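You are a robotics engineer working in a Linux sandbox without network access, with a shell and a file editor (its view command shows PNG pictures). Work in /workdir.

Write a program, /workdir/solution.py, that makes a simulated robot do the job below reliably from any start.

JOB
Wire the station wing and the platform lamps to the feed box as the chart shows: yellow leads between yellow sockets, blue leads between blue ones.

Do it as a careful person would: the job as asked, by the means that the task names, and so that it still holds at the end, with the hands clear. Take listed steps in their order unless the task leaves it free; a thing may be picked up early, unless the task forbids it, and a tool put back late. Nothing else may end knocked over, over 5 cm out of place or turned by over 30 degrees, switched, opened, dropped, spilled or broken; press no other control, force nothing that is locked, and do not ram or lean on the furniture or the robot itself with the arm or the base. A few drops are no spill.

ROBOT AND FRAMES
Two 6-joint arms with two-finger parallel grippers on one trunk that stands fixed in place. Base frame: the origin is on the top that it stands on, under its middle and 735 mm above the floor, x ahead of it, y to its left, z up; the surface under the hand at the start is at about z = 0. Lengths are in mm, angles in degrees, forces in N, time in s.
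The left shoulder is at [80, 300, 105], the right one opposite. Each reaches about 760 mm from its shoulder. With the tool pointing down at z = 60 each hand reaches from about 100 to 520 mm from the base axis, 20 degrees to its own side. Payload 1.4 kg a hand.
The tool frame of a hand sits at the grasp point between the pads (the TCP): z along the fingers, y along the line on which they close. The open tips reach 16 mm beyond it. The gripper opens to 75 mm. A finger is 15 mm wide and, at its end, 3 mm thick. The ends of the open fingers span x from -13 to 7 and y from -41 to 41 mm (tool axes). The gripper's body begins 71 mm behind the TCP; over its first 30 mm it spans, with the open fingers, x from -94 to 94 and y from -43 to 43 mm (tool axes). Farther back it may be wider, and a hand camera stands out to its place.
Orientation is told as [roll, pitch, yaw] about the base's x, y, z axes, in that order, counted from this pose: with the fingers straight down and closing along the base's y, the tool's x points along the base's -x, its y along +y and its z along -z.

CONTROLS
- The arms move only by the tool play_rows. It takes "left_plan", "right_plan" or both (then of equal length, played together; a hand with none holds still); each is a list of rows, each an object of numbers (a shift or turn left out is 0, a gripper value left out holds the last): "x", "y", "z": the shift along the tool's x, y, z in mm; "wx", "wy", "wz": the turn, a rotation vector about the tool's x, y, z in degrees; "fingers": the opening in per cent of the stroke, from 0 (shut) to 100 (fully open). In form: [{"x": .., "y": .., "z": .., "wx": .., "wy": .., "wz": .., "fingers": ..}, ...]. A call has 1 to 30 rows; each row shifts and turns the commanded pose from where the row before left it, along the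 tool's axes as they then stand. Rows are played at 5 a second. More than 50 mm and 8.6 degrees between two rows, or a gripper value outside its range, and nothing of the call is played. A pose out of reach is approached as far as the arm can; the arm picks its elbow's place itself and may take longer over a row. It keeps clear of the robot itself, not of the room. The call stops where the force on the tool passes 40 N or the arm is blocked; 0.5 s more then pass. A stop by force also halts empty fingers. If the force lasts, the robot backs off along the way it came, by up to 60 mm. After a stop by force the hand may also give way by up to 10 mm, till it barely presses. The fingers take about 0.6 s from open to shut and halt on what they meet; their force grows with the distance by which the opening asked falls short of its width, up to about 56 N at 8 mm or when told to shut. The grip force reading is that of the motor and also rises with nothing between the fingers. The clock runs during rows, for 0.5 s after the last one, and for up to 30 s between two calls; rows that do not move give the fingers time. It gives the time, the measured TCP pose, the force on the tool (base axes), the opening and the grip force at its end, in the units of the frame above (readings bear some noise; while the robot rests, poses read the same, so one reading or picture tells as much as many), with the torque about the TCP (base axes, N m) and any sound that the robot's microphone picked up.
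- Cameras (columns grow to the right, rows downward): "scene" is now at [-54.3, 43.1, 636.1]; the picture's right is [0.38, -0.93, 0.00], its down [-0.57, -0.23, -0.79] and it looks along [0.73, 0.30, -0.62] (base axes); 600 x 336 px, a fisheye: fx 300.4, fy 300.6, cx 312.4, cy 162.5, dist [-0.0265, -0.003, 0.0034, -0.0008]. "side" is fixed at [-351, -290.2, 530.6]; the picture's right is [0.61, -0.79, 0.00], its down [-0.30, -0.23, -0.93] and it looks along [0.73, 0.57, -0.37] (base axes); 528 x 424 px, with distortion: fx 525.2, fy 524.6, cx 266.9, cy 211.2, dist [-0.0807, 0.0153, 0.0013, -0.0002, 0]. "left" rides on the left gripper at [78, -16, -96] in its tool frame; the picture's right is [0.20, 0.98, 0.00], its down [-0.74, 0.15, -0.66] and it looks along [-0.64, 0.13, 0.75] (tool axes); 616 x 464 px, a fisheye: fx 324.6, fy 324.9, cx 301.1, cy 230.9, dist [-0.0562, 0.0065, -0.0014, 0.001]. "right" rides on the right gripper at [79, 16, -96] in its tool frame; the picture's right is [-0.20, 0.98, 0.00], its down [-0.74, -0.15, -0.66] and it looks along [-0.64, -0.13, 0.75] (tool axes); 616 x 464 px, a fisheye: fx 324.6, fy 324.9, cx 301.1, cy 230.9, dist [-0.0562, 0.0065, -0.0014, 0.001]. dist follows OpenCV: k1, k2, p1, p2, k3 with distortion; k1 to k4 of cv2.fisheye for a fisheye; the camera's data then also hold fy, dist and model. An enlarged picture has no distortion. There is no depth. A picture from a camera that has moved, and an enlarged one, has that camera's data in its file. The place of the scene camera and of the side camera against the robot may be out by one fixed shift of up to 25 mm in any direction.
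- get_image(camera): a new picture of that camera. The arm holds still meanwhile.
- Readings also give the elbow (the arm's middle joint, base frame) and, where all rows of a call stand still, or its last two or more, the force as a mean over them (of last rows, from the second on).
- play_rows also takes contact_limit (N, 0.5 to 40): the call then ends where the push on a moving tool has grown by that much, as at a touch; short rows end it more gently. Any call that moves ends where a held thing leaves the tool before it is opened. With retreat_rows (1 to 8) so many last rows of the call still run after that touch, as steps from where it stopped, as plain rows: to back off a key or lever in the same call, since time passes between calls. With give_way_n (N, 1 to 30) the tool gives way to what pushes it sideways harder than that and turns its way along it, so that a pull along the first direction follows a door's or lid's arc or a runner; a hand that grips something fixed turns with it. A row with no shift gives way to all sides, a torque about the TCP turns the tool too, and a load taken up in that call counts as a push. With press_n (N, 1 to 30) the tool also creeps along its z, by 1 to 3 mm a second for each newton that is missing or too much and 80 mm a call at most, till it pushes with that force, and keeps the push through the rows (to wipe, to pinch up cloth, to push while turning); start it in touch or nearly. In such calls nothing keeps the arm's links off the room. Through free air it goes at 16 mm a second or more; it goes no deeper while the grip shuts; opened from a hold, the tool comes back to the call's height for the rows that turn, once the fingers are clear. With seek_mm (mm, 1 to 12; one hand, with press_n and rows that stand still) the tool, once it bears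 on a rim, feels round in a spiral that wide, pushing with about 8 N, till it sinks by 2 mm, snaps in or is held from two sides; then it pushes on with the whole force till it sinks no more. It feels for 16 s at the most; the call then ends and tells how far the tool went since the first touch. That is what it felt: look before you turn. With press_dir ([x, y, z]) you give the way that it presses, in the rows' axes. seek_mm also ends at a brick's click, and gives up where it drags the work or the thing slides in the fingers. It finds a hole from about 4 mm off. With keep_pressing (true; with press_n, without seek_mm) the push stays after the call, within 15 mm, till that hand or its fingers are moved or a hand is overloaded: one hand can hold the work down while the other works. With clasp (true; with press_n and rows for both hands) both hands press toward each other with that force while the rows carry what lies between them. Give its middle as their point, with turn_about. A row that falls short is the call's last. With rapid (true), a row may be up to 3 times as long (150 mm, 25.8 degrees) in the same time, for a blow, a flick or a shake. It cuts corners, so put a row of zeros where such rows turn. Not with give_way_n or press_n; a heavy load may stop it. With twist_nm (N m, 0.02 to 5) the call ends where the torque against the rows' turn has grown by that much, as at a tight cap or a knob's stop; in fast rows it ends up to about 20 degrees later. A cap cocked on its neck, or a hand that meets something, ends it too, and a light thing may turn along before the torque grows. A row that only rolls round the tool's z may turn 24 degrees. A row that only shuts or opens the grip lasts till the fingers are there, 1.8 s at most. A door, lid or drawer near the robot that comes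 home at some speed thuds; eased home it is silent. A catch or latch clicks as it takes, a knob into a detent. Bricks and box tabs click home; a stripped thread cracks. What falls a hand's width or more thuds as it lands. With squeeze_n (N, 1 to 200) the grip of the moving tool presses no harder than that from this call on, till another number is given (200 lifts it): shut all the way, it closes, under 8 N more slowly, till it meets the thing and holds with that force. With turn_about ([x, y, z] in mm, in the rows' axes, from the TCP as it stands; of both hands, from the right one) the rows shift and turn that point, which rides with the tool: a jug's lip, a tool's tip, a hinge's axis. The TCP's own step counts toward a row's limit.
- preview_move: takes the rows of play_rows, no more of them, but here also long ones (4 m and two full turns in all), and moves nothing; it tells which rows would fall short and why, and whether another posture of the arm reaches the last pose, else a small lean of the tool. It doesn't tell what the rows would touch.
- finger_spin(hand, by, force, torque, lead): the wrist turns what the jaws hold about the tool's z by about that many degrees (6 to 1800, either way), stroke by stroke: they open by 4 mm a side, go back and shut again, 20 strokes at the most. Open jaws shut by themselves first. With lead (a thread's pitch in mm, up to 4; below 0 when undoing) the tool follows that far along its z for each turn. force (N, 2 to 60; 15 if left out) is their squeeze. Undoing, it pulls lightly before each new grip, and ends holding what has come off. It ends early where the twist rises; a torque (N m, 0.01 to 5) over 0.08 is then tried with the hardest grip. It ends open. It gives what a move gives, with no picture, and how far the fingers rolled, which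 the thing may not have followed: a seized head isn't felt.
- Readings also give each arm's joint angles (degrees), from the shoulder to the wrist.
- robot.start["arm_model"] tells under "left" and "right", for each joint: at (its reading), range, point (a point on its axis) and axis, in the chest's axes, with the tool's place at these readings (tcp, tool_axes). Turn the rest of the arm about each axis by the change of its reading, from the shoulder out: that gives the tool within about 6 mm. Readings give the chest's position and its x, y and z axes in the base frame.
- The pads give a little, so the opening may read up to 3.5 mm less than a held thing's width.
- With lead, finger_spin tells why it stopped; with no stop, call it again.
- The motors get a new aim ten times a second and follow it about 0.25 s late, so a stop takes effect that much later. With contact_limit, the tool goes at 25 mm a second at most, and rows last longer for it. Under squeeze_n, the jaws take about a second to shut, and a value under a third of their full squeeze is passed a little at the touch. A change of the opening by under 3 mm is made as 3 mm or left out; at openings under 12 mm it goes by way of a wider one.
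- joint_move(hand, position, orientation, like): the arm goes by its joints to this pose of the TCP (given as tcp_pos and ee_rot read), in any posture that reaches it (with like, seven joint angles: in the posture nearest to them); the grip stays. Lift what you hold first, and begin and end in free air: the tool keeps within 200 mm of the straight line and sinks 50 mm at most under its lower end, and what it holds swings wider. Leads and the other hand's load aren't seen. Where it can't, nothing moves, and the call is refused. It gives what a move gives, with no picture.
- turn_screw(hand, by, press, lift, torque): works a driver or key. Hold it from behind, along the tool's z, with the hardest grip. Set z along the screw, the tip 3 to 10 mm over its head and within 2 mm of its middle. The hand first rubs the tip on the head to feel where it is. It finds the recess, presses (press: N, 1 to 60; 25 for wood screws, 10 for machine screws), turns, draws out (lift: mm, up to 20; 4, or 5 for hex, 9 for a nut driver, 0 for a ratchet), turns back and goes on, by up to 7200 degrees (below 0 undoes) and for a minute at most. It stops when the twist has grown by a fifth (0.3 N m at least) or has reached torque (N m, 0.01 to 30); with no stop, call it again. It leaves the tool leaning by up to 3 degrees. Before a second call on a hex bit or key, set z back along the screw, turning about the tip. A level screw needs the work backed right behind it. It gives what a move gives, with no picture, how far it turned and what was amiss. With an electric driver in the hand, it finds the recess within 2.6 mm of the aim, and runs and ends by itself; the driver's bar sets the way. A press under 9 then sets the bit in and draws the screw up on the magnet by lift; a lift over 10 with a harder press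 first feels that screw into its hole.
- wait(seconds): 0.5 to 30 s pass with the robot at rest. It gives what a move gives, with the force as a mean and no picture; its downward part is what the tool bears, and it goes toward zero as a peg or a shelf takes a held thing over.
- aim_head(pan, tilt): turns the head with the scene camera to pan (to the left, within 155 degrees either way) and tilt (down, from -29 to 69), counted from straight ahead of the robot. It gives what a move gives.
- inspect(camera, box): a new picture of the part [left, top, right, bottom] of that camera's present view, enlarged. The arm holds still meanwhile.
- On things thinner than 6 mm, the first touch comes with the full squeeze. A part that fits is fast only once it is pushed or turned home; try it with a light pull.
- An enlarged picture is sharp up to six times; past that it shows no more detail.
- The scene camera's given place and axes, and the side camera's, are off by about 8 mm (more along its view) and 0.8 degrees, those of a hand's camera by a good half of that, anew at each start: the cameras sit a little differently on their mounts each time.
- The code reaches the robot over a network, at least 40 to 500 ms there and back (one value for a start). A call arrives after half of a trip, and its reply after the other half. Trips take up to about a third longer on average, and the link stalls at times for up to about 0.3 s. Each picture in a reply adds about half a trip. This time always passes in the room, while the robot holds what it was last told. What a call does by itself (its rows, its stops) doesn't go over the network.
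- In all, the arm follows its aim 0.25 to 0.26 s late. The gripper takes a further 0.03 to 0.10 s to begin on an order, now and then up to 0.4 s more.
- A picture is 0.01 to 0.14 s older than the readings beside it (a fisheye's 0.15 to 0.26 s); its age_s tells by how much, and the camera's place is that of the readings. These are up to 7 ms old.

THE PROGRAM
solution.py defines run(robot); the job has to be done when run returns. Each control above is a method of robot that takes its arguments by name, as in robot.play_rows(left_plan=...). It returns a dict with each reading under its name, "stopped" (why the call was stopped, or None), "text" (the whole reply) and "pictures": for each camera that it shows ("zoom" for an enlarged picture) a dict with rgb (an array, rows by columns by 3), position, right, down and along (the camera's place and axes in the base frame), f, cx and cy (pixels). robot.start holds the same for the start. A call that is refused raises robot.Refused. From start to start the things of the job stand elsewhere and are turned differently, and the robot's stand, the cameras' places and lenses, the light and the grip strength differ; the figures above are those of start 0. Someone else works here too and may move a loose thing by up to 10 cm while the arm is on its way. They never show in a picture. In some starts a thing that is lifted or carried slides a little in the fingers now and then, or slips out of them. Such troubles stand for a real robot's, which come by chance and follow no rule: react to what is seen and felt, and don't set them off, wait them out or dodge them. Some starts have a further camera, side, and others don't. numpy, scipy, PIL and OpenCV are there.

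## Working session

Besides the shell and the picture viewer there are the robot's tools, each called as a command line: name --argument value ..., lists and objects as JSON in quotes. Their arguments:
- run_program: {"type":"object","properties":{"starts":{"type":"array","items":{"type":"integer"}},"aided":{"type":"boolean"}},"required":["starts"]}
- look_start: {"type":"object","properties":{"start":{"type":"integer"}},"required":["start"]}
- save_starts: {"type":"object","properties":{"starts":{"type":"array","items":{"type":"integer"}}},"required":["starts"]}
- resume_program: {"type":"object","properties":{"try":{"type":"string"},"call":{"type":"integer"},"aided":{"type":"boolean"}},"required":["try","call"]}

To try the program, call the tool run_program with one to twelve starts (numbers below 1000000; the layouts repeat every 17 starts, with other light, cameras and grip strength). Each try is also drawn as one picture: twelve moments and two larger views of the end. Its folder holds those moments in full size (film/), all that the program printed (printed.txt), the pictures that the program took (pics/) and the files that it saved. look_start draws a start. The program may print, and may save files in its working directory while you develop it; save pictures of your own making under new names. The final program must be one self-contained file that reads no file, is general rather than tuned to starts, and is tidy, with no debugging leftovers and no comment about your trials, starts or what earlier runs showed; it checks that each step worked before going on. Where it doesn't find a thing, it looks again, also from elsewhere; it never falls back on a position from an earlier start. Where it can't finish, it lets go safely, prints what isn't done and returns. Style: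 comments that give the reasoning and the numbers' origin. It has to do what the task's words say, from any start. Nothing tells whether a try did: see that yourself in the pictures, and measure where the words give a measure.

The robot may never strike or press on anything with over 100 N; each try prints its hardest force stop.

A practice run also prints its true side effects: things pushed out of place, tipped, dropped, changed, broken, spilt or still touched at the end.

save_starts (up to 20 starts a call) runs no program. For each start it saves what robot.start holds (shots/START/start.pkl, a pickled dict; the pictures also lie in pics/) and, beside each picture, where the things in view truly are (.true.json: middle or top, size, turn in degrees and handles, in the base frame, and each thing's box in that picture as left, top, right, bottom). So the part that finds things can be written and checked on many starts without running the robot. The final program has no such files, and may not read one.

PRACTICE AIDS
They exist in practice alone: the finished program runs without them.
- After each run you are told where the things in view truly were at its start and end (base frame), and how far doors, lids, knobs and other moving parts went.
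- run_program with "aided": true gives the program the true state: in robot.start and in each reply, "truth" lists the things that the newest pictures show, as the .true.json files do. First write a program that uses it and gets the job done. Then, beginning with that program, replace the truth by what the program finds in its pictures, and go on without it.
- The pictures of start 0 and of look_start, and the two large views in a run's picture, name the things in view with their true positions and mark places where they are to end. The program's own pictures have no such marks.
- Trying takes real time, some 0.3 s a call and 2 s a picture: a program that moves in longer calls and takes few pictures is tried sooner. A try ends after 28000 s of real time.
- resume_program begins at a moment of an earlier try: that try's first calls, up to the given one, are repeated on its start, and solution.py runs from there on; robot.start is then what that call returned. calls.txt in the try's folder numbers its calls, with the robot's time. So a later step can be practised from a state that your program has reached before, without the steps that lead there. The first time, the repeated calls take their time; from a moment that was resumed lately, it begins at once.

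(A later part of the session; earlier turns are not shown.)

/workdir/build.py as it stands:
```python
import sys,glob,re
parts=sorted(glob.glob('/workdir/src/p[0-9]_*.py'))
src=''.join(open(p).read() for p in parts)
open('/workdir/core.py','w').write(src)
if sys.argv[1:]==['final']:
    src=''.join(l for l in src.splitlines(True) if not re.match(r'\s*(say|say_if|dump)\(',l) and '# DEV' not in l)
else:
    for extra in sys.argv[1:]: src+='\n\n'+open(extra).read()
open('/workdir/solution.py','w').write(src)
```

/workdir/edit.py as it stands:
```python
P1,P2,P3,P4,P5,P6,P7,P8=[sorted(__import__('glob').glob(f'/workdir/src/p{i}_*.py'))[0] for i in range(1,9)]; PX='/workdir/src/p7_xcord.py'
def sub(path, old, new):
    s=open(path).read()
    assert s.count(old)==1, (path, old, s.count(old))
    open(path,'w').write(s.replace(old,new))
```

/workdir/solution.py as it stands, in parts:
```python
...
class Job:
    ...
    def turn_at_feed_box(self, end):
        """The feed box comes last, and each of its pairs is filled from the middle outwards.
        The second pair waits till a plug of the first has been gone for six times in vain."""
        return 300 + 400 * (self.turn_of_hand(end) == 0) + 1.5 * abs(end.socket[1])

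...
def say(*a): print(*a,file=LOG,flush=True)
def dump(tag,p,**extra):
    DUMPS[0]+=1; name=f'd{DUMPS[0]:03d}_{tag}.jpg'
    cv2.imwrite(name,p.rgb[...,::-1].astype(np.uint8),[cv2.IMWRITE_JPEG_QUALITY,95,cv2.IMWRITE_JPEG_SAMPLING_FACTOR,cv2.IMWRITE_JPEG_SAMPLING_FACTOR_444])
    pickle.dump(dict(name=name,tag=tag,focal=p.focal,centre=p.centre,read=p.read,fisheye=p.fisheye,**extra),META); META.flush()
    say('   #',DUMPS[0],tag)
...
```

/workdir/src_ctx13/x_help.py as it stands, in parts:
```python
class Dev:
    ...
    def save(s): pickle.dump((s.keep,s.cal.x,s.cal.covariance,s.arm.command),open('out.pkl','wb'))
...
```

resume_program --try "044_start214" --call 826

```text
start 214: the program ran to its end; ended at 1242 s after 90 calls; force stops 0; side effects: none; picture: runs/045_start214/film.png
truly, at the start (base frame, mm): yellow lead middle [557.0, 547.0, 2.0]; yellow plug middle [449.0, 437.0, 6.0], turned 143.0 degrees; yellow plug middle [481.0, 413.0, 6.0], turned 143.0 degrees; yellow lead middle [324.0, 197.0, 2.0]; yellow plug middle [415.0, 321.0, 6.0], turned 104.0 degrees; yellow plug middle [425.0, 282.0, 6.0], turned 104.0 degrees; blue lead middle [616.0, 431.0, 2.0]; blue plug middle [495.0, 343.0, 6.0], turned 123.0 degrees; blue plug middle [516.0, 310.0, 6.0], turned 123.0 degrees; blue lead middle [202.0, 199.0, 2.0]; blue plug middle [323.0, 296.0, 6.0], turned 121.0 degrees; blue plug middle [343.0, 261.0, 6.0], turned 121.0 degrees; scatter jar middle [543.0, -168.0, 396.0], turned -147.0 degrees; wiring chart middle [648.0, 31.0, 133.0], turned -135.0 degrees; model goods van middle [556.0, -153.0, 527.0], turned 43.0 degrees; scatter jar middle [618.0, -93.0, 396.0], turned -138.0 degrees
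truly, at the end (base frame, mm): yellow lead middle [532.0, 292.0, 60.0]; yellow plug middle [445.0, 147.0, 52.0], turned 17.0 degrees; yellow plug middle [653.0, 354.0, 52.0], turned 59.0 degrees; yellow lead middle [437.0, 155.0, 68.0]; yellow plug middle [556.0, 258.0, 52.0], turned -136.0 degrees; yellow plug middle [349.0, 50.0, 52.0], turned -159.0 degrees; blue lead middle [541.0, 268.0, 59.0]; blue plug middle [421.0, 123.0, 52.0], turned 31.0 degrees; blue plug middle [629.0, 330.0, 52.0], turned 59.0 degrees; blue lead middle [400.0, 132.0, 55.0]; blue plug middle [532.0, 233.0, 52.0], turned -135.0 degrees; blue plug middle [325.0, 26.0, 52.0], turned -136.0 degrees; scatter jar middle [543.0, -168.0, 396.0], turned -147.0 degrees; model goods van middle [556.0, -153.0, 527.0], turned 43.0 degrees; scatter jar middle [618.0, -93.0, 396.0], turned -138.0 degrees
[]
```

resume_program --try "044_start214" --call 894

```text
start 214: the program ran to its end; ended at 1566 s after 269 calls; force stops 0; side effects: none; picture: runs/046_start214/film.png
truly, at the start (base frame, mm): yellow lead middle [557.0, 547.0, 2.0]; yellow plug middle [449.0, 437.0, 6.0], turned 143.0 degrees; yellow plug middle [481.0, 413.0, 6.0], turned 143.0 degrees; yellow lead middle [324.0, 197.0, 2.0]; yellow plug middle [415.0, 321.0, 6.0], turned 104.0 degrees; yellow plug middle [425.0, 282.0, 6.0], turned 104.0 degrees; blue lead middle [616.0, 431.0, 2.0]; blue plug middle [495.0, 343.0, 6.0], turned 123.0 degrees; blue plug middle [516.0, 310.0, 6.0], turned 123.0 degrees; blue lead middle [202.0, 199.0, 2.0]; blue plug middle [323.0, 296.0, 6.0], turned 121.0 degrees; blue plug middle [343.0, 261.0, 6.0], turned 121.0 degrees; scatter jar middle [543.0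, -168.0, 396.0], turned -147.0 degrees; wiring chart middle [648.0, 31.0, 133.0], turned -135.0 degrees; model goods van middle [556.0, -153.0, 527.0], turned 43.0 degrees; scatter jar middle [618.0, -93.0, 396.0], turned -138.0 degrees
truly, at the end (base frame, mm): yellow lead middle [529.0, 294.0, 55.0]; yellow plug middle [445.0, 147.0, 52.0], turned 40.0 degrees; yellow plug middle [653.0, 354.0, 52.0], turned 61.0 degrees; yellow lead middle [442.0, 143.0, 68.0]; yellow plug middle [556.0, 257.0, 52.0], turned -136.0 degrees; yellow plug middle [349.0, 50.0, 52.0], turned -158.0 degrees; blue lead middle [543.0, 268.0, 54.0]; blue plug middle [421.0, 123.0, 52.0], turned 31.0 degrees; blue plug middle [629.0, 330.0, 52.0], turned 59.0 degrees; blue lead middle [408.0, 124.0, 59.0]; blue plug middle [532.0, 233.0, 52.0], turned -135.0 degrees; blue plug middle [325.0, 26.0, 52.0], turned -137.0 degrees; scatter jar middle [543.0, -168.0, 396.0], turned -147.0 degrees; model goods van middle [556.0, -153.0, 527.0], turned 43.0 degrees; scatter jar middle [618.0, -93.0, 396.0], turned -138.0 degrees
Trying anew: the plug does not sit well in the fingers
Trying anew: the plug does not sit well in the fingers
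[]
```

```bash
cd /workdir && grep -E "^PLUG|SEAT|SOCKET|INSERTED|TROUBLE|HEARD|socket tip|REGRIP|TURN|FINAL" runs/046_start214/log.txt | cut -c1-130
```

```text
  SEAT -60.95 9.0 26 0
  socket tip [ -0.7   0.4 -12.2] lean [ 1.4 -0.2] 0.77 [-2.4, 1.9, 33.6]
  SEATED False 12.193254107094045 10.1 1276.5
  SEAT -60.95 12.2 26 0
  socket tip [ -0.6   0.3 -10.6] lean [ 0.7 -0.6] 0.79 [-0.4, 1.9, 10.6]
  socket tip [ -0.6   0.3 -12.2] lean [ 0.8 -0.3] 0.77 [0.4, -0.6, 32.5]
  SEATED False 12.239149732610105 10.1 1320.8
  SEAT pulled out 10.1 1334.1
PLUG yellow WING [-135.   60.    6.] 180 (15, False, 0) 8.1 1356.2
  REGRIP at [-90. -60.   6.] -80
TROUBLE the plug does not sit well in the fingers
PLUG yellow WING [-91. -53.   6.] -100 (15, False, 0) 14.4 1432.0
  REGRIP at [ -90. -100.    6.] -60
TROUBLE the plug does not sit well in the fingers
PLUG yellow WING [-90. -95.   5.] -92 (34.0, False, 0) 16.2 1496.2
  SOCKET -60.95 25
  socket tip [1.8 3.  8.4] lean [-1.7 -0.8] 0.72 [0.9, 0.3, 0.6]
  socket tip [-0.8  1.3  1.6] lean [-1.3 -1.1] 0.68 [0.9, 0.8, 0.4]
  socket tip [-1.3 -0.   2.7] lean [-1.4 -0.6] 0.69 [1.3, 1.0, 0.5]
  socket tip [0.1 1.  4.5] lean [-1.9 -0.9] 0.66 [0.4, 1.0, 1.5]
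  socket tip [ 0.3  0.3 -8.4] lean [-0.7 -0.1] 0.6 [0.1, 1.1, 8.4]
  HEARD ['heard: snap'] 1551.4
  socket tip [  0.4   0.4 -13.9] lean [-0.5 -0.2] 0.56 [-0.7, 1.2, 14.5]
  INSERTED True 13.9 1559.5
FINAL [('Sb', 13.8), ('Wb', 13.8), ('Pb', 13.8), ('Lb', 13.8), ('Sy', 13.8), ('Wy', 13.9), ('Py', 13.8), ('Ly', 13.8)]
```

```bash
cd /workdir && python3 - <<'E'
from edit import *
sub(P8, '''        The second pair waits till a plug of the first has been gone for six times in vain."""''',
'''        The second pair waits for the first, through up to six vain tries at a plug."""''')
E
python3 build.py final && python3 -m py_compile solution.py && grep -c "say(\|dump(\|DEV" solution.py; diff v/solution_044.py solution.py
```

```text
0
1492c1492,1493
<         depth = max(depth, self.drive_home(depth, (6, 10, 14, 17, 20, 23, 26, 29, 32, 35))) if self.take_hold(depth) else None
---
>         # A socket takes 25 N at most; with much more than that, a cord under the plug would be squashed flat.
>         depth = max(depth, self.drive_home(depth, (6, 10, 14, 17, 20, 23, 26, 29))) if self.take_hold(depth) else None
1774,1775c1775,1777
<         """The feed box comes last, and each of its pairs is filled from the middle outwards."""
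<         return 300 + 120 * (self.turn_of_hand(end) == 0) + 1.5 * abs(end.socket[1])
---
>         """The feed box comes last, and each of its pairs is filled from the middle outwards.
>         The second pair waits for the first, through up to six vain tries at a plug."""
>         return 300 + 400 * (self.turn_of_hand(end) == 0) + 1.5 * abs(end.socket[1])
1835,1836c1837,1839
<             wish = self.turn_of_hand(end)
<             end.depth = Plugger(self.picker, end.socket, lead.colour).insert(wish, end.at_feed_box and not wish)
---
>             # Once the feed box's other pair has a plug, a cord hangs about this socket.
>             hung = end.at_feed_box and any(-STRIP < y * np.sign(end.socket[1]) < 0 for _, y, _ in self.hand.taken)
>             end.depth = Plugger(self.picker, end.socket, lead.colour).insert(self.turn_of_hand(end), hung)
```

run_program --starts '[217,218,219,220,221,222,223,224,225,226,227,228]'

```text
start 217: the program ran to its end; ended at 897 s after 675 calls; force stops 0; side effects: none; picture: runs/047_start217/film.png
truly, at the start (base frame, mm): yellow lead middle [475.0, 542.0, 2.0]; yellow plug middle [400.0, 407.0, 6.0], turned 158.0 degrees; yellow plug middle [437.0, 392.0, 6.0], turned 158.0 degrees; yellow lead middle [265.0, 55.0, 2.0]; yellow plug middle [350.0, 159.0, 6.0], turned 165.0 degrees; yellow plug middle [389.0, 149.0, 6.0], turned 165.0 degrees; blue lead middle [537.0, 498.0, 2.0]; blue plug middle [498.0, 348.0, 6.0], turned 173.0 degrees; blue plug middle [538.0, 344.0, 6.0], turned 173.0 degrees; blue lead middle [352.0, 187.0, 2.0]; blue plug middle [444.0, 279.0, 6.0], turned 162.0 degrees; blue plug middle [482.0, 267.0, 6.0], turned 162.0 degrees; scatter jar middle [543.0, -168.0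, 396.0], turned -147.0 degrees; wiring chart middle [648.0, 31.0, 133.0], turned -135.0 degrees; model goods van middle [556.0, -153.0, 527.0], turned 43.0 degrees; scatter jar middle [618.0, -93.0, 396.0], turned -138.0 degrees
truly, at the end (base frame, mm): yellow lead middle [556.0, 297.0, 51.0]; yellow plug middle [446.0, 147.0, 52.0], turned 28.0 degrees; yellow plug middle [653.0, 354.0, 52.0], turned 46.0 degrees; yellow lead middle [427.0, 150.0, 64.0]; yellow plug middle [556.0, 258.0, 52.0], turned -135.0 degrees; yellow plug middle [349.0, 50.0, 52.0], turned -136.0 degrees; blue lead middle [529.0, 269.0, 55.0]; blue plug middle [421.0, 123.0, 52.0], turned 41.0 degrees; blue plug middle [629.0, 330.0, 52.0], turned 46.0 degrees; blue lead middle [395.0, 114.0, 64.0]; blue plug middle [532.0, 233.0, 52.0], turned -135.0 degrees; blue plug middle [325.0, 26.0, 52.0], turned -136.0 degrees; scatter jar middle [543.0, -168.0, 396.0], turned -147.0 degrees; model goods van middle [556.0, -153.0, 527.0], turned 43.0 degrees; scatter jar middle [618.0, -93.0, 396.0], turned -138.0 degrees
Trying anew: the plug does not sit well in the fingers
All eight plugs are home.

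start 218: the program ran to its end; ended at 830 s after 649 calls; force stops 0; side effects: none; picture: runs/047_start218/film.png
truly, at the start (base frame, mm): yellow lead middle [494.0, 469.0, 2.0]; yellow plug middle [388.0, 358.0, 6.0], turned 144.0 degrees; yellow plug middle [420.0, 334.0, 6.0], turned 144.0 degrees; yellow lead middle [225.0, 132.0, 3.0]; yellow plug middle [361.0, 203.0, 6.0], turned 112.0 degrees; yellow plug middle [377.0, 164.0, 6.0], turned 113.0 degrees; blue lead middle [578.0, 381.0, 2.0]; blue plug middle [459.0, 296.0, 6.0], turned 117.0 degrees; blue plug middle [477.0, 260.0, 6.0], turned 117.0 degrees; blue lead middle [242.0, 111.0, 3.0]; blue plug middle [298.0, 254.0, 6.0], turned 147.0 degrees; blue plug middle [334.0, 235.0, 6.0], turned 149.0 degrees; scatter jar middle [543.0, -168.0, 396.0], turned -147.0 degrees; wiring chart middle [641.0, 14.0, 133.0], turned -134.0 degrees; model goods van middle [556.0, -153.0, 527.0], turned 43.0 degrees; scatter jar middle [618.0, -93.0, 396.0], turned -138.0 degrees
truly, at the end (base frame, mm): yellow lead middle [548.0, 295.0, 54.0]; yellow plug middle [446.0, 147.0, 52.0], turned 85.0 degrees; yellow plug middle [653.0, 354.0, 52.0], turned 52.0 degrees; yellow lead middle [417.0, 140.0, 64.0]; yellow plug middle [556.0, 258.0, 52.0], turned -135.0 degrees; yellow plug middle [349.0, 50.0, 52.0], turned -135.0 degrees; blue lead middle [532.0, 283.0, 50.0]; blue plug middle [421.0, 123.0, 52.0], turned 86.0 degrees; blue plug middle [629.0, 330.0, 52.0], turned 46.0 degrees; blue lead middle [404.0, 125.0, 63.0]; blue plug middle [532.0, 234.0, 52.0], turned -136.0 degrees; blue plug middle [325.0, 26.0, 52.0], turned -136.0 degrees; scatter jar middle [543.0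, -168.0, 396.0], turned -147.0 degrees; model goods van middle [556.0, -153.0, 527.0], turned 43.0 degrees; scatter jar middle [618.0, -93.0, 396.0], turned -138.0 degrees
Trying anew: the plug is not in the fingers
All eight plugs are home.

start 219: the program ran to its end; ended at 1240 s after 865 calls; force stops 0; side effects: none; picture: runs/047_start219/film.png
truly, at the start (base frame, mm): yellow lead middle [547.0, 475.0, 2.0]; yellow plug middle [414.0, 396.0, 6.0], turned 129.0 degrees; yellow plug middle [439.0, 364.0, 6.0], turned 129.0 degrees; yellow lead middle [344.0, 161.0, 4.0]; yellow plug middle [390.0, 303.0, 6.0], turned 154.0 degrees; yellow plug middle [426.0, 285.0, 6.0], turned 154.0 degrees; blue lead middle [631.0, 432.0, 2.0]; blue plug middle [514.0, 347.0, 6.0], turned 115.0 degrees; blue plug middle [531.0, 311.0, 6.0], turned 115.0 degrees; blue lead middle [297.0, 101.0, 2.0]; blue plug middle [402.0, 214.0, 6.0], turned 129.0 degrees; blue plug middle [428.0, 183.0, 6.0], turned 129.0 degrees; scatter jar middle [543.0, -168.0, 396.0], turned -147.0 degrees; wiring chart middle [629.0, 0.0, 133.0], turned -134.0 degrees; model goods van middle [556.0, -153.0, 527.0], turned 43.0 degrees; scatter jar middle [618.0, -93.0, 396.0], turned -138.0 degrees
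truly, at the end (base frame, mm): yellow lead middle [542.0, 296.0, 45.0]; yellow plug middle [446.0, 147.0, 52.0], turned 37.0 degrees; yellow plug middle [653.0, 354.0, 52.0], turned 59.0 degrees; yellow lead middle [419.0, 148.0, 60.0]; yellow plug middle [556.0, 258.0, 52.0], turned 179.0 degrees; yellow plug middle [349.0, 50.0, 52.0], turned -142.0 degrees; blue lead middle [530.0, 272.0, 43.0]; blue plug middle [422.0, 123.0, 52.0], turned 87.0 degrees; blue plug middle [629.0, 330.0, 52.0], turned 49.0 degrees; blue lead middle [405.0, 117.0, 63.0]; blue plug middle [532.0, 234.0, 52.0], turned -135.0 degrees; blue plug middle [325.0, 26.0, 52.0], turned -134.0 degrees; scatter jar middle [543.0, -168.0, 396.0], turned -147.0 degrees; model goods van middle [556.0, -153.0, 527.0], turned 43.0 degrees; scatter jar middle [618.0, -93.0, 396.0], turned -138.0 degrees
Trying anew: the plug does not sit well in the fingers
Trying anew: the plug does not sit well in the fingers
Trying anew: the plug does not sit well in the fingers
Trying anew: the plug does not sit well in the fingers
Trying anew: the plug does not sit well in the fingers
All eight plugs are home.

start 220: the program ran to its end; ended at 1107 s after 733 calls; force stops 0; side effects: none; picture: runs/047_start220/film.png
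truly, at the start (base frame, mm): yellow lead middle [304.0, 286.0, 3.0]; yellow plug middle [206.0, 166.0, 6.0], turned 150.0 degrees; yellow plug middle [241.0, 146.0, 6.0], turned 149.0 degrees; yellow lead middle [292.0, -198.0, 2.0]; yellow plug middle [299.0, -44.0, 6.0], turned 170.0 degrees; yellow plug middle [339.0, -51.0, 6.0], turned 170.0 degrees; blue lead middle [277.0, 314.0, 3.0]; blue plug middle [315.0, 164.0, 6.0], turned -159.0 degrees; blue plug middle [353.0, 178.0, 6.0], turned -161.0 degrees; blue lead middle [158.0, -70.0, 2.0]; blue plug middle [201.0, 78.0, 6.0], turned 157.0 degrees; blue plug middle [237.0, 62.0, 6.0], turned 157.0 degrees; wiring chart middle [636.0, 80.0, 133.0], turned -90.0 degrees; scatter jar middle [703.0, 265.0, 396.0], turned -102.0 degrees; scatter jar middle [703.0, 371.0, 396.0], turned -93.0 degrees; scatter jar middle [703.0, 159.0, 396.0], turned -75.0 degrees
truly, at the end (base frame, mm): yellow lead middle [388.0, 174.0, 62.0]; yellow plug middle [411.0, 19.0, 52.0], turned 91.0 degrees; yellow plug middle [411.0, 312.0, 52.0], turned 83.0 degrees; yellow lead middle [376.0, -5.0, 54.0]; yellow plug middle [411.0, 175.0, 52.0], turned -133.0 degrees; yellow plug middle [411.0, -118.0, 52.0], turned -92.0 degrees; blue lead middle [390.0, 177.0, 53.0]; blue plug middle [411.0, -15.0, 52.0], turned 152.0 degrees; blue plug middle [411.0, 278.0, 52.0], turned 92.0 degrees; blue lead middle [377.0, -40.0, 47.0]; blue plug middle [411.0, 141.0, 52.0], turned -130.0 degrees; blue plug middle [411.0, -152.0, 52.0], turned -91.0 degrees; scatter jar middle [703.0, -135.0, 396.0], turned -102.0 degrees
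All eight plugs are home.

start 221: the program ran to its end; ended at 943 s after 541 calls; force stops 0; side effects: none; picture: runs/047_start221/film.png
truly, at the start (base frame, mm): yellow lead middle [552.0, 424.0, 3.0]; yellow plug middle [402.0, 391.0, 6.0], turned 114.0 degrees; yellow plug middle [415.0, 352.0, 6.0], turned 111.0 degrees; yellow lead middle [331.0, 86.0, 16.0]; yellow plug middle [389.0, 219.0, 6.0], turned 161.0 degrees; yellow plug middle [427.0, 205.0, 6.0], turned 161.0 degrees; blue lead middle [569.0, 482.0, 3.0]; blue plug middle [507.0, 344.0, 6.0], turned 153.0 degrees; blue plug middle [541.0, 328.0, 6.0], turned 159.0 degrees; blue lead middle [248.0, 166.0, 2.0]; blue plug middle [283.0, 316.0, 6.0], turned 159.0 degrees; blue plug middle [321.0, 302.0, 6.0], turned 159.0 degrees; scatter jar middle [543.0, -168.0, 396.0], turned -147.0 degrees; model goods van middle [556.0, -153.0, 527.0], turned 43.0 degrees; wiring chart middle [640.0, 8.0, 133.0], turned -135.0 degrees; scatter jar middle [618.0, -93.0, 396.0], turned -138.0 degrees
truly, at the end (base frame, mm): yellow lead middle [540.0, 278.0, 63.0]; yellow plug middle [446.0, 147.0, 52.0], turned 83.0 degrees; yellow plug middle [653.0, 354.0, 52.0], turned 59.0 degrees; yellow lead middle [414.0, 146.0, 62.0]; yellow plug middle [555.0, 258.0, 52.0], turned -137.0 degrees; yellow plug middle [349.0, 50.0, 52.0], turned -134.0 degrees; blue lead middle [540.0, 273.0, 49.0]; blue plug middle [421.0, 123.0, 52.0], turned -145.0 degrees; blue plug middle [629.0, 330.0, 52.0], turned 49.0 degrees; blue lead middle [400.0, 122.0, 63.0]; blue plug middle [532.0, 234.0, 52.0], turned -135.0 degrees; blue plug middle [325.0, 26.0, 52.0], turned -136.0 degrees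; scatter jar middle [543.0, -168.0, 396.0], turned -147.0 degrees; model goods van middle [556.0, -153.0, 527.0], turned 43.0 degrees; scatter jar middle [618.0, -93.0, 396.0], turned -138.0 degrees
All eight plugs are home.

start 222: the program ran to its end; ended at 1482 s after 963 calls; force stops 0; side effects: none; picture: runs/047_start222/film.png
truly, at the start (base frame, mm): yellow lead middle [569.0, 508.0, 2.0]; yellow plug middle [450.0, 409.0, 6.0], turned 137.0 degrees; yellow plug middle [480.0, 382.0, 6.0], turned 137.0 degrees; yellow lead middle [291.0, 66.0, 3.0]; yellow plug middle [369.0, 181.0, 6.0], turned 164.0 degrees; yellow plug middle [407.0, 171.0, 6.0], turned 164.0 degrees; blue lead middle [578.0, 371.0, 2.0]; blue plug middle [473.0, 276.0, 6.0], turned 114.0 degrees; blue plug middle [486.0, 241.0, 6.0], turned 122.0 degrees; blue lead middle [258.0, 116.0, 2.0]; blue plug middle [294.0, 266.0, 6.0], turned 159.0 degrees; blue plug middle [331.0, 252.0, 6.0], turned 159.0 degrees; scatter jar middle [543.0, -168.0, 396.0], turned -147.0 degrees; wiring chart middle [665.0, 34.0, 133.0], turned -135.0 degrees; model goods van middle [556.0, -153.0, 527.0], turned 43.0 degrees; scatter jar middle [618.0, -93.0, 396.0], turned -138.0 degrees
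truly, at the end (base frame, mm): yellow lead middle [548.0, 289.0, 54.0]; yellow plug middle [446.0, 147.0, 52.0], turned 24.0 degrees; yellow plug middle [653.0, 354.0, 52.0], turned 52.0 degrees; yellow lead middle [397.0, 160.0, 39.0]; yellow plug middle [556.0, 257.0, 52.0], turned -136.0 degrees; yellow plug middle [349.0, 50.0, 52.0], turned -102.0 degrees; blue lead middle [533.0, 279.0, 52.0]; blue plug middle [629.0, 330.0, 52.0], turned 47.0 degrees; blue plug middle [422.0, 123.0, 52.0], turned 55.0 degrees; blue lead middle [410.0, 130.0, 60.0]; blue plug middle [532.0, 234.0, 52.0], turned 15.0 degrees; blue plug middle [325.0, 26.0, 52.0], turned -137.0 degrees; scatter jar middle [543.0, -168.0, 396.0], turned -147.0 degrees; model goods van middle [556.0, -153.0, 527.0], turned 43.0 degrees; scatter jar middle [618.0, -93.0, 396.0], turned -138.0 degrees
Trying anew: the plug does not sit well in the fingers
Trying anew: the plug has slid in the fingers
All eight plugs are home.

start 223: the program ran to its end; ended at 741 s after 529 calls; force stops 0; side effects: none; picture: runs/047_start223/film.png
truly, at the start (base frame, mm): yellow lead middle [517.0, 452.0, 2.0]; yellow plug middle [386.0, 371.0, 6.0], turned 129.0 degrees; yellow plug middle [411.0, 340.0, 6.0], turned 129.0 degrees; yellow lead middle [258.0, 97.0, 2.0]; yellow plug middle [358.0, 215.0, 6.0], turned 132.0 degrees; yellow plug middle [385.0, 185.0, 6.0], turned 132.0 degrees; blue lead middle [575.0, 396.0, 2.0]; blue plug middle [449.0, 311.0, 6.0], turned 123.0 degrees; blue plug middle [471.0, 277.0, 6.0], turned 123.0 degrees; blue lead middle [117.0, 154.0, 2.0]; blue plug middle [253.0, 227.0, 6.0], turned 111.0 degrees; blue plug middle [267.0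, 190.0, 6.0], turned 111.0 degrees; scatter jar middle [543.0, -168.0, 396.0], turned -147.0 degrees; wiring chart middle [641.0, 22.0, 133.0], turned -136.0 degrees; model goods van middle [556.0, -153.0, 527.0], turned 43.0 degrees; scatter jar middle [618.0, -93.0, 396.0], turned -138.0 degrees
truly, at the end (base frame, mm): yellow lead middle [553.0, 292.0, 53.0]; yellow plug middle [446.0, 147.0, 52.0], turned 54.0 degrees; yellow plug middle [653.0, 354.0, 52.0], turned 52.0 degrees; yellow lead middle [409.0, 139.0, 61.0]; yellow plug middle [555.0, 258.0, 52.0], turned -136.0 degrees; yellow plug middle [349.0, 50.0, 52.0], turned -135.0 degrees; blue lead middle [536.0, 283.0, 51.0]; blue plug middle [421.0, 123.0, 52.0], turned 88.0 degrees; blue plug middle [629.0, 330.0, 52.0], turned 46.0 degrees; blue lead middle [398.0, 124.0, 62.0]; blue plug middle [532.0, 234.0, 52.0], turned -75.0 degrees; blue plug middle [325.0, 26.0, 52.0], turned -135.0 degrees; scatter jar middle [543.0, -168.0, 396.0], turned -147.0 degrees; model goods van middle [556.0, -153.0, 527.0], turned 43.0 degrees; scatter jar middle [618.0, -93.0, 396.0], turned -138.0 degrees
All eight plugs are home.

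start 224: the program ran to its end; ended at 1031 s after 702 calls; force stops 0; side effects: none; picture: runs/047_start224/film.png
truly, at the start (base frame, mm): yellow lead middle [492.0, 466.0, 2.0]; yellow plug middle [369.0, 372.0, 6.0], turned 135.0 degrees; yellow plug middle [397.0, 344.0, 6.0], turned 135.0 degrees; yellow lead middle [262.0, 58.0, 2.0]; yellow plug middle [349.0, 172.0, 6.0], turned 156.0 degrees; yellow plug middle [385.0, 156.0, 6.0], turned 156.0 degrees; blue lead middle [562.0, 360.0, 2.0]; blue plug middle [437.0, 292.0, 6.0], turned 105.0 degrees; blue plug middle [447.0, 253.0, 6.0], turned 105.0 degrees; blue lead middle [224.0, 166.0, 2.0]; blue plug middle [287.0, 307.0, 6.0], turned 148.0 degrees; blue plug middle [321.0, 287.0, 6.0], turned 148.0 degrees; scatter jar middle [543.0, -168.0, 396.0], turned -147.0 degrees; wiring chart middle [622.0, 1.0, 133.0], turned -135.0 degrees; model goods van middle [556.0, -153.0, 527.0], turned 43.0 degrees; scatter jar middle [618.0, -93.0, 396.0], turned -138.0 degrees
truly, at the end (base frame, mm): yellow lead middle [550.0, 296.0, 53.0]; yellow plug middle [446.0, 147.0, 52.0], turned 86.0 degrees; yellow plug middle [653.0, 354.0, 52.0], turned 56.0 degrees; yellow lead middle [411.0, 145.0, 58.0]; yellow plug middle [556.0, 258.0, 52.0], turned -133.0 degrees; yellow plug middle [349.0, 50.0, 52.0], turned -133.0 degrees; blue lead middle [529.0, 284.0, 48.0]; blue plug middle [421.0, 123.0, 52.0], turned 89.0 degrees; blue plug middle [629.0, 330.0, 52.0], turned 44.0 degrees; blue lead middle [398.0, 126.0, 63.0]; blue plug middle [532.0, 234.0, 52.0], turned -137.0 degrees; blue plug middle [325.0, 26.0, 52.0], turned -135.0 degrees; scatter jar middle [543.0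, -168.0, 396.0], turned -147.0 degrees; model goods van middle [556.0, -153.0, 527.0], turned 43.0 degrees; scatter jar middle [618.0, -93.0, 396.0], turned -138.0 degrees
Trying anew: the plug does not sit well in the fingers
Trying anew: the plug does not sit well in the fingers
Trying anew: the plug does not sit well in the fingers
Trying anew: the plug does not sit well in the fingers
All eight plugs are home.

start 225: the program ran to its end; ended at 903 s after 623 calls; force stops 0; side effects: none; picture: runs/047_start225/film.png
truly, at the start (base frame, mm): yellow lead middle [261.0, 655.0, 2.0]; yellow plug middle [225.0, 504.0, 6.0], turned 174.0 degrees; yellow plug middle [265.0, 500.0, 6.0], turned 174.0 degrees; yellow lead middle [347.0, 164.0, 2.0]; yellow plug middle [333.0, 308.0, 6.0], turned -163.0 degrees; yellow plug middle [372.0, 319.0, 6.0], turned -163.0 degrees; blue lead middle [350.0, 573.0, 2.0]; blue plug middle [339.0, 439.0, 6.0], turned 149.0 degrees; blue plug middle [352.0, 418.0, 6.0], turned 142.0 degrees; blue lead middle [205.0, 195.0, 2.0]; blue plug middle [198.0, 349.0, 6.0], turned 175.0 degrees; blue plug middle [237.0, 346.0, 6.0], turned 175.0 degrees
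truly, at the end (base frame, mm): yellow lead middle [394.0, 500.0, 54.0]; yellow plug middle [411.0, 319.0, 52.0], turned 100.0 degrees; yellow plug middle [411.0, 612.0, 52.0], turned 92.0 degrees; yellow lead middle [393.0, 281.0, 54.0]; yellow plug middle [411.0, 475.0, 52.0], turned -92.0 degrees; yellow plug middle [411.0, 182.0, 52.0], turned -91.0 degrees; blue lead middle [381.0, 472.0, 48.0]; blue plug middle [411.0, 285.0, 52.0], turned 130.0 degrees; blue plug middle [411.0, 578.0, 52.0], turned 69.0 degrees; blue lead middle [398.0, 272.0, 63.0]; blue plug middle [411.0, 441.0, 52.0], turned -91.0 degrees; blue plug middle [411.0, 148.0, 52.0], turned -91.0 degrees
Trying anew: the plug does not sit well in the fingers
Trying anew: the plug does not sit well in the fingers
All eight plugs are home.

start 226: the program ran to its end; ended at 1028 s after 539 calls; force stops 0; side effects: none; picture: runs/047_start226/film.png
truly, at the start (base frame, mm): yellow lead middle [453.0, 457.0, 2.0]; yellow plug middle [335.0, 357.0, 6.0], turned 138.0 degrees; yellow plug middle [364.0, 330.0, 6.0], turned 138.0 degrees; yellow lead middle [255.0, 71.0, 2.0]; yellow plug middle [359.0, 187.0, 6.0], turned 137.0 degrees; yellow plug middle [383.0, 153.0, 6.0], turned 139.0 degrees; blue lead middle [620.0, 402.0, 2.0]; blue plug middle [487.0, 323.0, 6.0], turned 128.0 degrees; blue plug middle [511.0, 291.0, 6.0], turned 128.0 degrees; blue lead middle [307.0, 143.0, 3.0]; blue plug middle [388.0, 277.0, 6.0], turned 140.0 degrees; blue plug middle [417.0, 249.0, 6.0], turned 143.0 degrees; scatter jar middle [543.0, -168.0, 396.0], turned -147.0 degrees; wiring chart middle [660.0, 38.0, 133.0], turned -133.0 degrees; model goods van middle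 [556.0, -153.0, 527.0], turned 43.0 degrees; scatter jar middle [618.0, -93.0, 396.0], turned -138.0 degrees
truly, at the end (base frame, mm): yellow lead middle [547.0, 294.0, 51.0]; yellow plug middle [446.0, 147.0, 52.0], turned 86.0 degrees; yellow plug middle [653.0, 354.0, 52.0], turned 51.0 degrees; yellow lead middle [421.0, 147.0, 64.0]; yellow plug middle [556.0, 258.0, 52.0], turned -77.0 degrees; yellow plug middle [349.0, 50.0, 52.0], turned -135.0 degrees; blue lead middle [538.0, 281.0, 54.0]; blue plug middle [421.0, 123.0, 52.0], turned 92.0 degrees; blue plug middle [629.0, 330.0, 52.0], turned 47.0 degrees; blue lead middle [405.0, 125.0, 64.0]; blue plug middle [532.0, 234.0, 52.0], turned -136.0 degrees; blue plug middle [325.0, 26.0, 52.0], turned -134.0 degrees; scatter jar middle [543.0, -168.0, 396.0], turned -147.0 degrees; model goods van middle [556.0, -153.0, 527.0], turned 43.0 degrees; scatter jar middle [618.0, -93.0, 396.0], turned -138.0 degrees
All eight plugs are home.

start 227: the program ran to its end; ended at 709 s after 548 calls; force stops 0; side effects: none; picture: runs/047_start227/film.png
truly, at the start (base frame, mm): yellow lead middle [542.0, 482.0, 2.0]; yellow plug middle [427.0, 409.0, 6.0], turned 101.0 degrees; yellow plug middle [435.0, 370.0, 6.0], turned 101.0 degrees; yellow lead middle [251.0, 30.0, 5.0]; yellow plug middle [331.0, 152.0, 6.0], turned 155.0 degrees; yellow plug middle [367.0, 135.0, 6.0], turned 155.0 degrees; blue lead middle [523.0, 389.0, 2.0]; blue plug middle [421.0, 272.0, 6.0], turned 146.0 degrees; blue plug middle [455.0, 250.0, 6.0], turned 146.0 degrees; blue lead middle [195.0, 67.0, 2.0]; blue plug middle [260.0, 207.0, 6.0], turned 148.0 degrees; blue plug middle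 [294.0, 186.0, 6.0], turned 148.0 degrees; scatter jar middle [543.0, -168.0, 396.0], turned -147.0 degrees; wiring chart middle [648.0, 31.0, 133.0], turned -135.0 degrees; model goods van middle [556.0, -153.0, 527.0], turned 43.0 degrees; scatter jar middle [618.0, -93.0, 396.0], turned -138.0 degrees
truly, at the end (base frame, mm): yellow lead middle [541.0, 292.0, 51.0]; yellow plug middle [446.0, 147.0, 52.0], turned 84.0 degrees; yellow plug middle [653.0, 354.0, 52.0], turned 57.0 degrees; yellow lead middle [415.0, 144.0, 60.0]; yellow plug middle [556.0, 258.0, 52.0], turned -135.0 degrees; yellow plug middle [349.0, 50.0, 52.0], turned -135.0 degrees; blue lead middle [535.0, 280.0, 55.0]; blue plug middle [421.0, 123.0, 52.0], turned 88.0 degrees; blue plug middle [629.0, 330.0, 52.0], turned 46.0 degrees; blue lead middle [403.0, 134.0, 59.0]; blue plug middle [532.0, 233.0, 52.0], turned -76.0 degrees; blue plug middle [325.0, 26.0, 52.0], turned -137.0 degrees; scatter jar middle [543.0, -168.0, 396.0], turned -147.0 degrees; model goods van middle [556.0, -153.0, 527.0], turned 43.0 degrees; scatter jar middle [618.0, -93.0, 396.0], turned -138.0 degrees
All eight plugs are home.

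start 228: the program ran to its end; ended at 852 s after 522 calls; force stops 0; side effects: none; picture: runs/047_start228/film.png
truly, at the start (base frame, mm): yellow lead middle [250.0, 306.0, 2.0]; yellow plug middle [179.0, 169.0, 6.0], turned 160.0 degrees; yellow plug middle [216.0, 156.0, 6.0], turned 160.0 degrees; yellow lead middle [338.0, -89.0, 2.0]; yellow plug middle [299.0, 50.0, 6.0], turned -153.0 degrees; yellow plug middle [335.0, 69.0, 6.0], turned -153.0 degrees; blue lead middle [341.0, 318.0, 2.0]; blue plug middle [287.0, 173.0, 6.0], turned 167.0 degrees; blue plug middle [326.0, 164.0, 6.0], turned 167.0 degrees; blue lead middle [128.0, -75.0, 2.0]; blue plug middle [197.0, 63.0, 6.0], turned 146.0 degrees; blue plug middle [230.0, 40.0, 6.0], turned 146.0 degrees; wiring chart middle [635.0, 29.0, 133.0], turned -90.0 degrees; scatter jar middle [703.0, 265.0, 396.0], turned -102.0 degrees; scatter jar middle [703.0, 371.0, 396.0], turned -93.0 degrees; scatter jar middle [703.0, 159.0, 396.0], turned -75.0 degrees
truly, at the end (base frame, mm): yellow lead middle [389.0, 192.0, 62.0]; yellow plug middle [411.0, 19.0, 52.0], turned 32.0 degrees; yellow plug middle [411.0, 312.0, 52.0], turned 91.0 degrees; yellow lead middle [391.0, -22.0, 61.0]; yellow plug middle [411.0, 175.0, 52.0], turned -130.0 degrees; yellow plug middle [411.0, -118.0, 52.0], turned -88.0 degrees; blue lead middle [392.0, 159.0, 65.0]; blue plug middle [411.0, -15.0, 52.0], turned 30.0 degrees; blue plug middle [411.0, 278.0, 52.0], turned 93.0 degrees; blue lead middle [371.0, -28.0, 47.0]; blue plug middle [411.0, 141.0, 52.0], turned -130.0 degrees; blue plug middle [411.0, -152.0, 52.0], turned -96.0 degrees; scatter jar middle [703.0, -135.0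, 396.0], turned -102.0 degrees
All eight plugs are home.
```

```bash
cd /workdir && cmp solution.py runs/047_start228/solution.py && echo same && python3 - <<'E'
from PIL import Image, ImageDraw
import glob
out=Image.new('RGB',(4*400,3*300))
for k,s in enumerate(range(217,229)):
    f=sorted(glob.glob(f'runs/047_start{s}/pics/*_scene.png'),key=lambda p:int(p.split('/')[-1].split('_')[0]))[-1]
    im=Image.open(f).convert('RGB').crop((230,20,510,230)).resize((400,300),Image.LANCZOS)
    ImageDraw.Draw(im).text((4,4),str(s),fill='red'); out.paste(im,((k%4)*400,(k//4)*300))
out.save('v/a.png')
ims=[]
for s in (218,222):
    fs=sorted(glob.glob(f'runs/047_start{s}/pics/*_scene.png'),key=lambda p:int(p.split('/')[-1].split('_')[0]))[2:]
    print(s,[f.split('/')[-1][:-10] for f in fs])
    sheet=Image.new('RGB',(6*270,((len(fs)+5)//6)*220))
    for k,f in enumerate(fs):
        im=Image.open(f).convert('RGB').crop((250,30,470,210)).resize((270,220),Image.LANCZOS)
        ImageDraw.Draw(im).text((4,4),f'{s}:'+f.split('/')[-1][:-10],fill='red'); sheet.paste(im,((k%6)*270,(k//6)*220))
    ims.append(sheet)
out=Image.new('RGB',(1620,sum(i.height for i in ims))); y=0
for i in ims: out.paste(i,(0,y)); y+=i.height
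out.save('v/b.png')
E
```

```text
same
218 ['023', '074', '113', '214', '285', '350', '429', '497', '573', '622', '694']
222 ['022', '062', '098', '126', '177', '209', '277', '327', '399', '470', '565', '625', '663', '692', '769', '800', '832', '864', '895', '925', '988', '1011']
```

View /workdir/v/a.png

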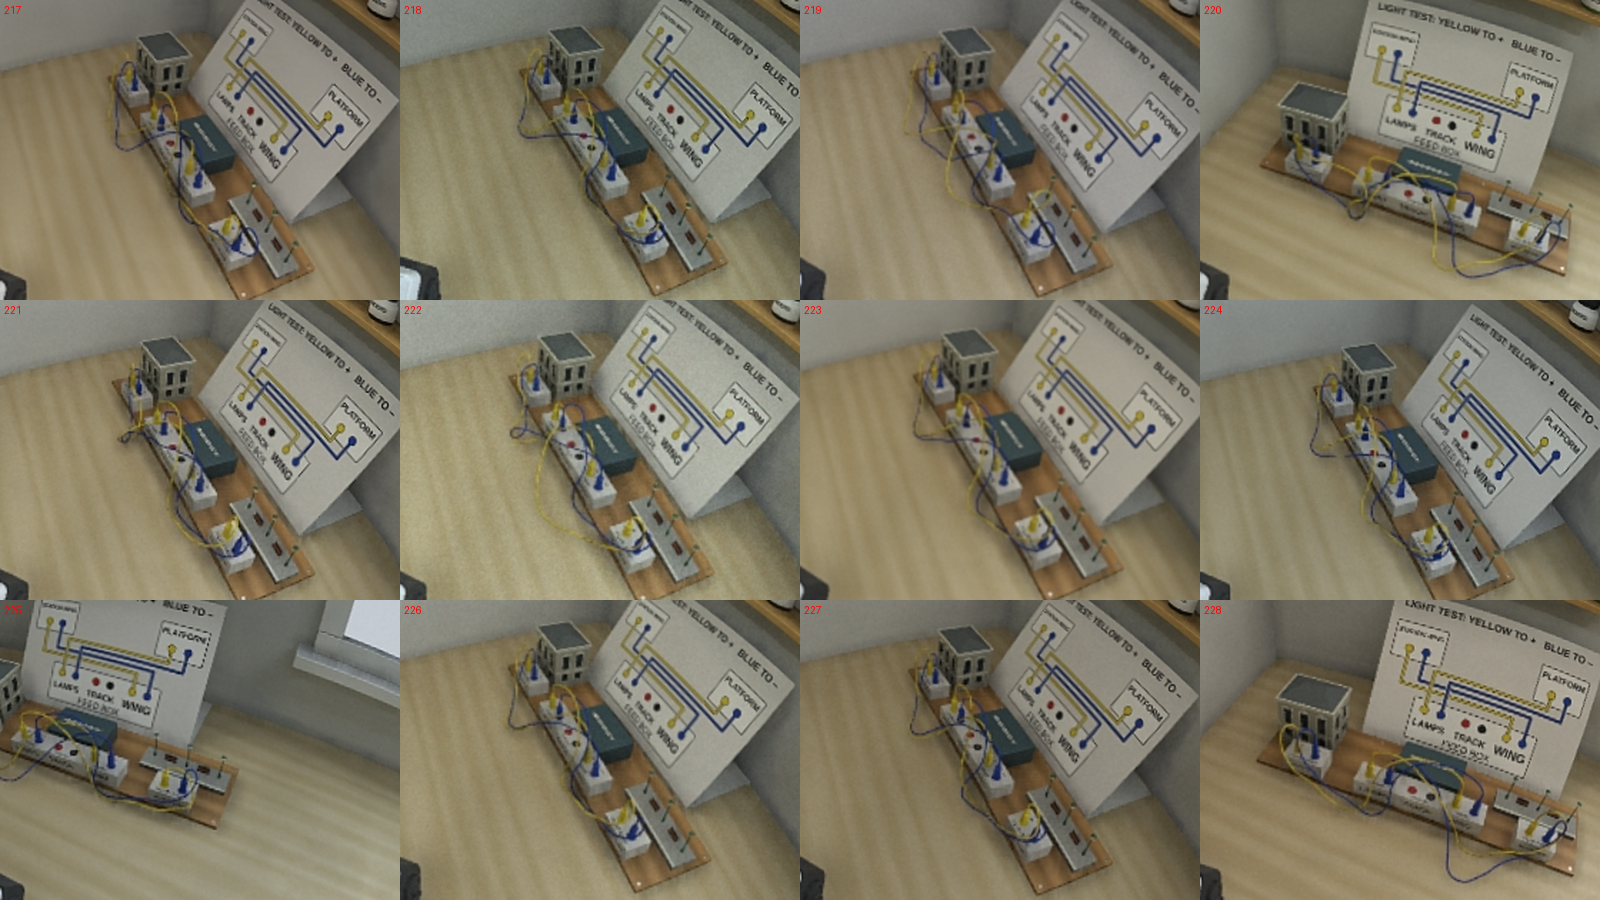

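View /workdir/v/b.png

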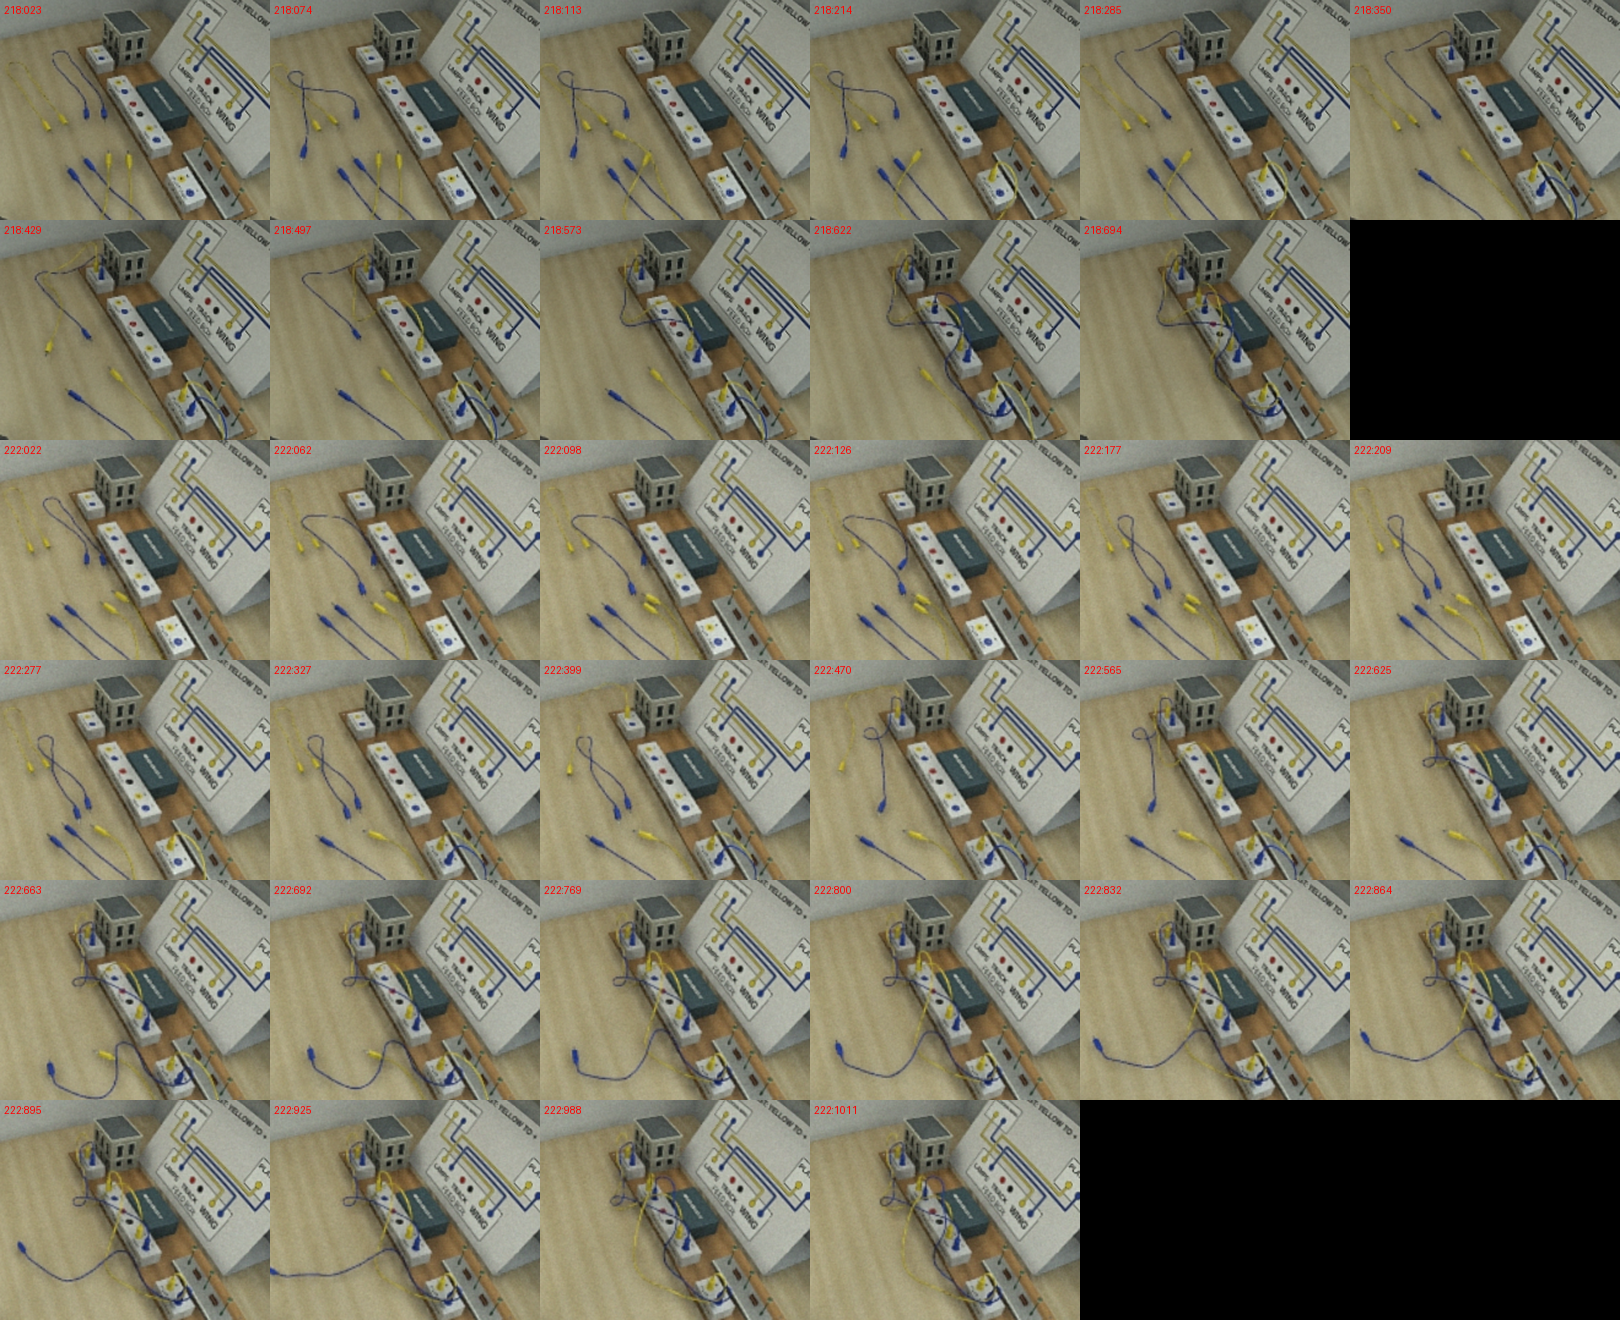

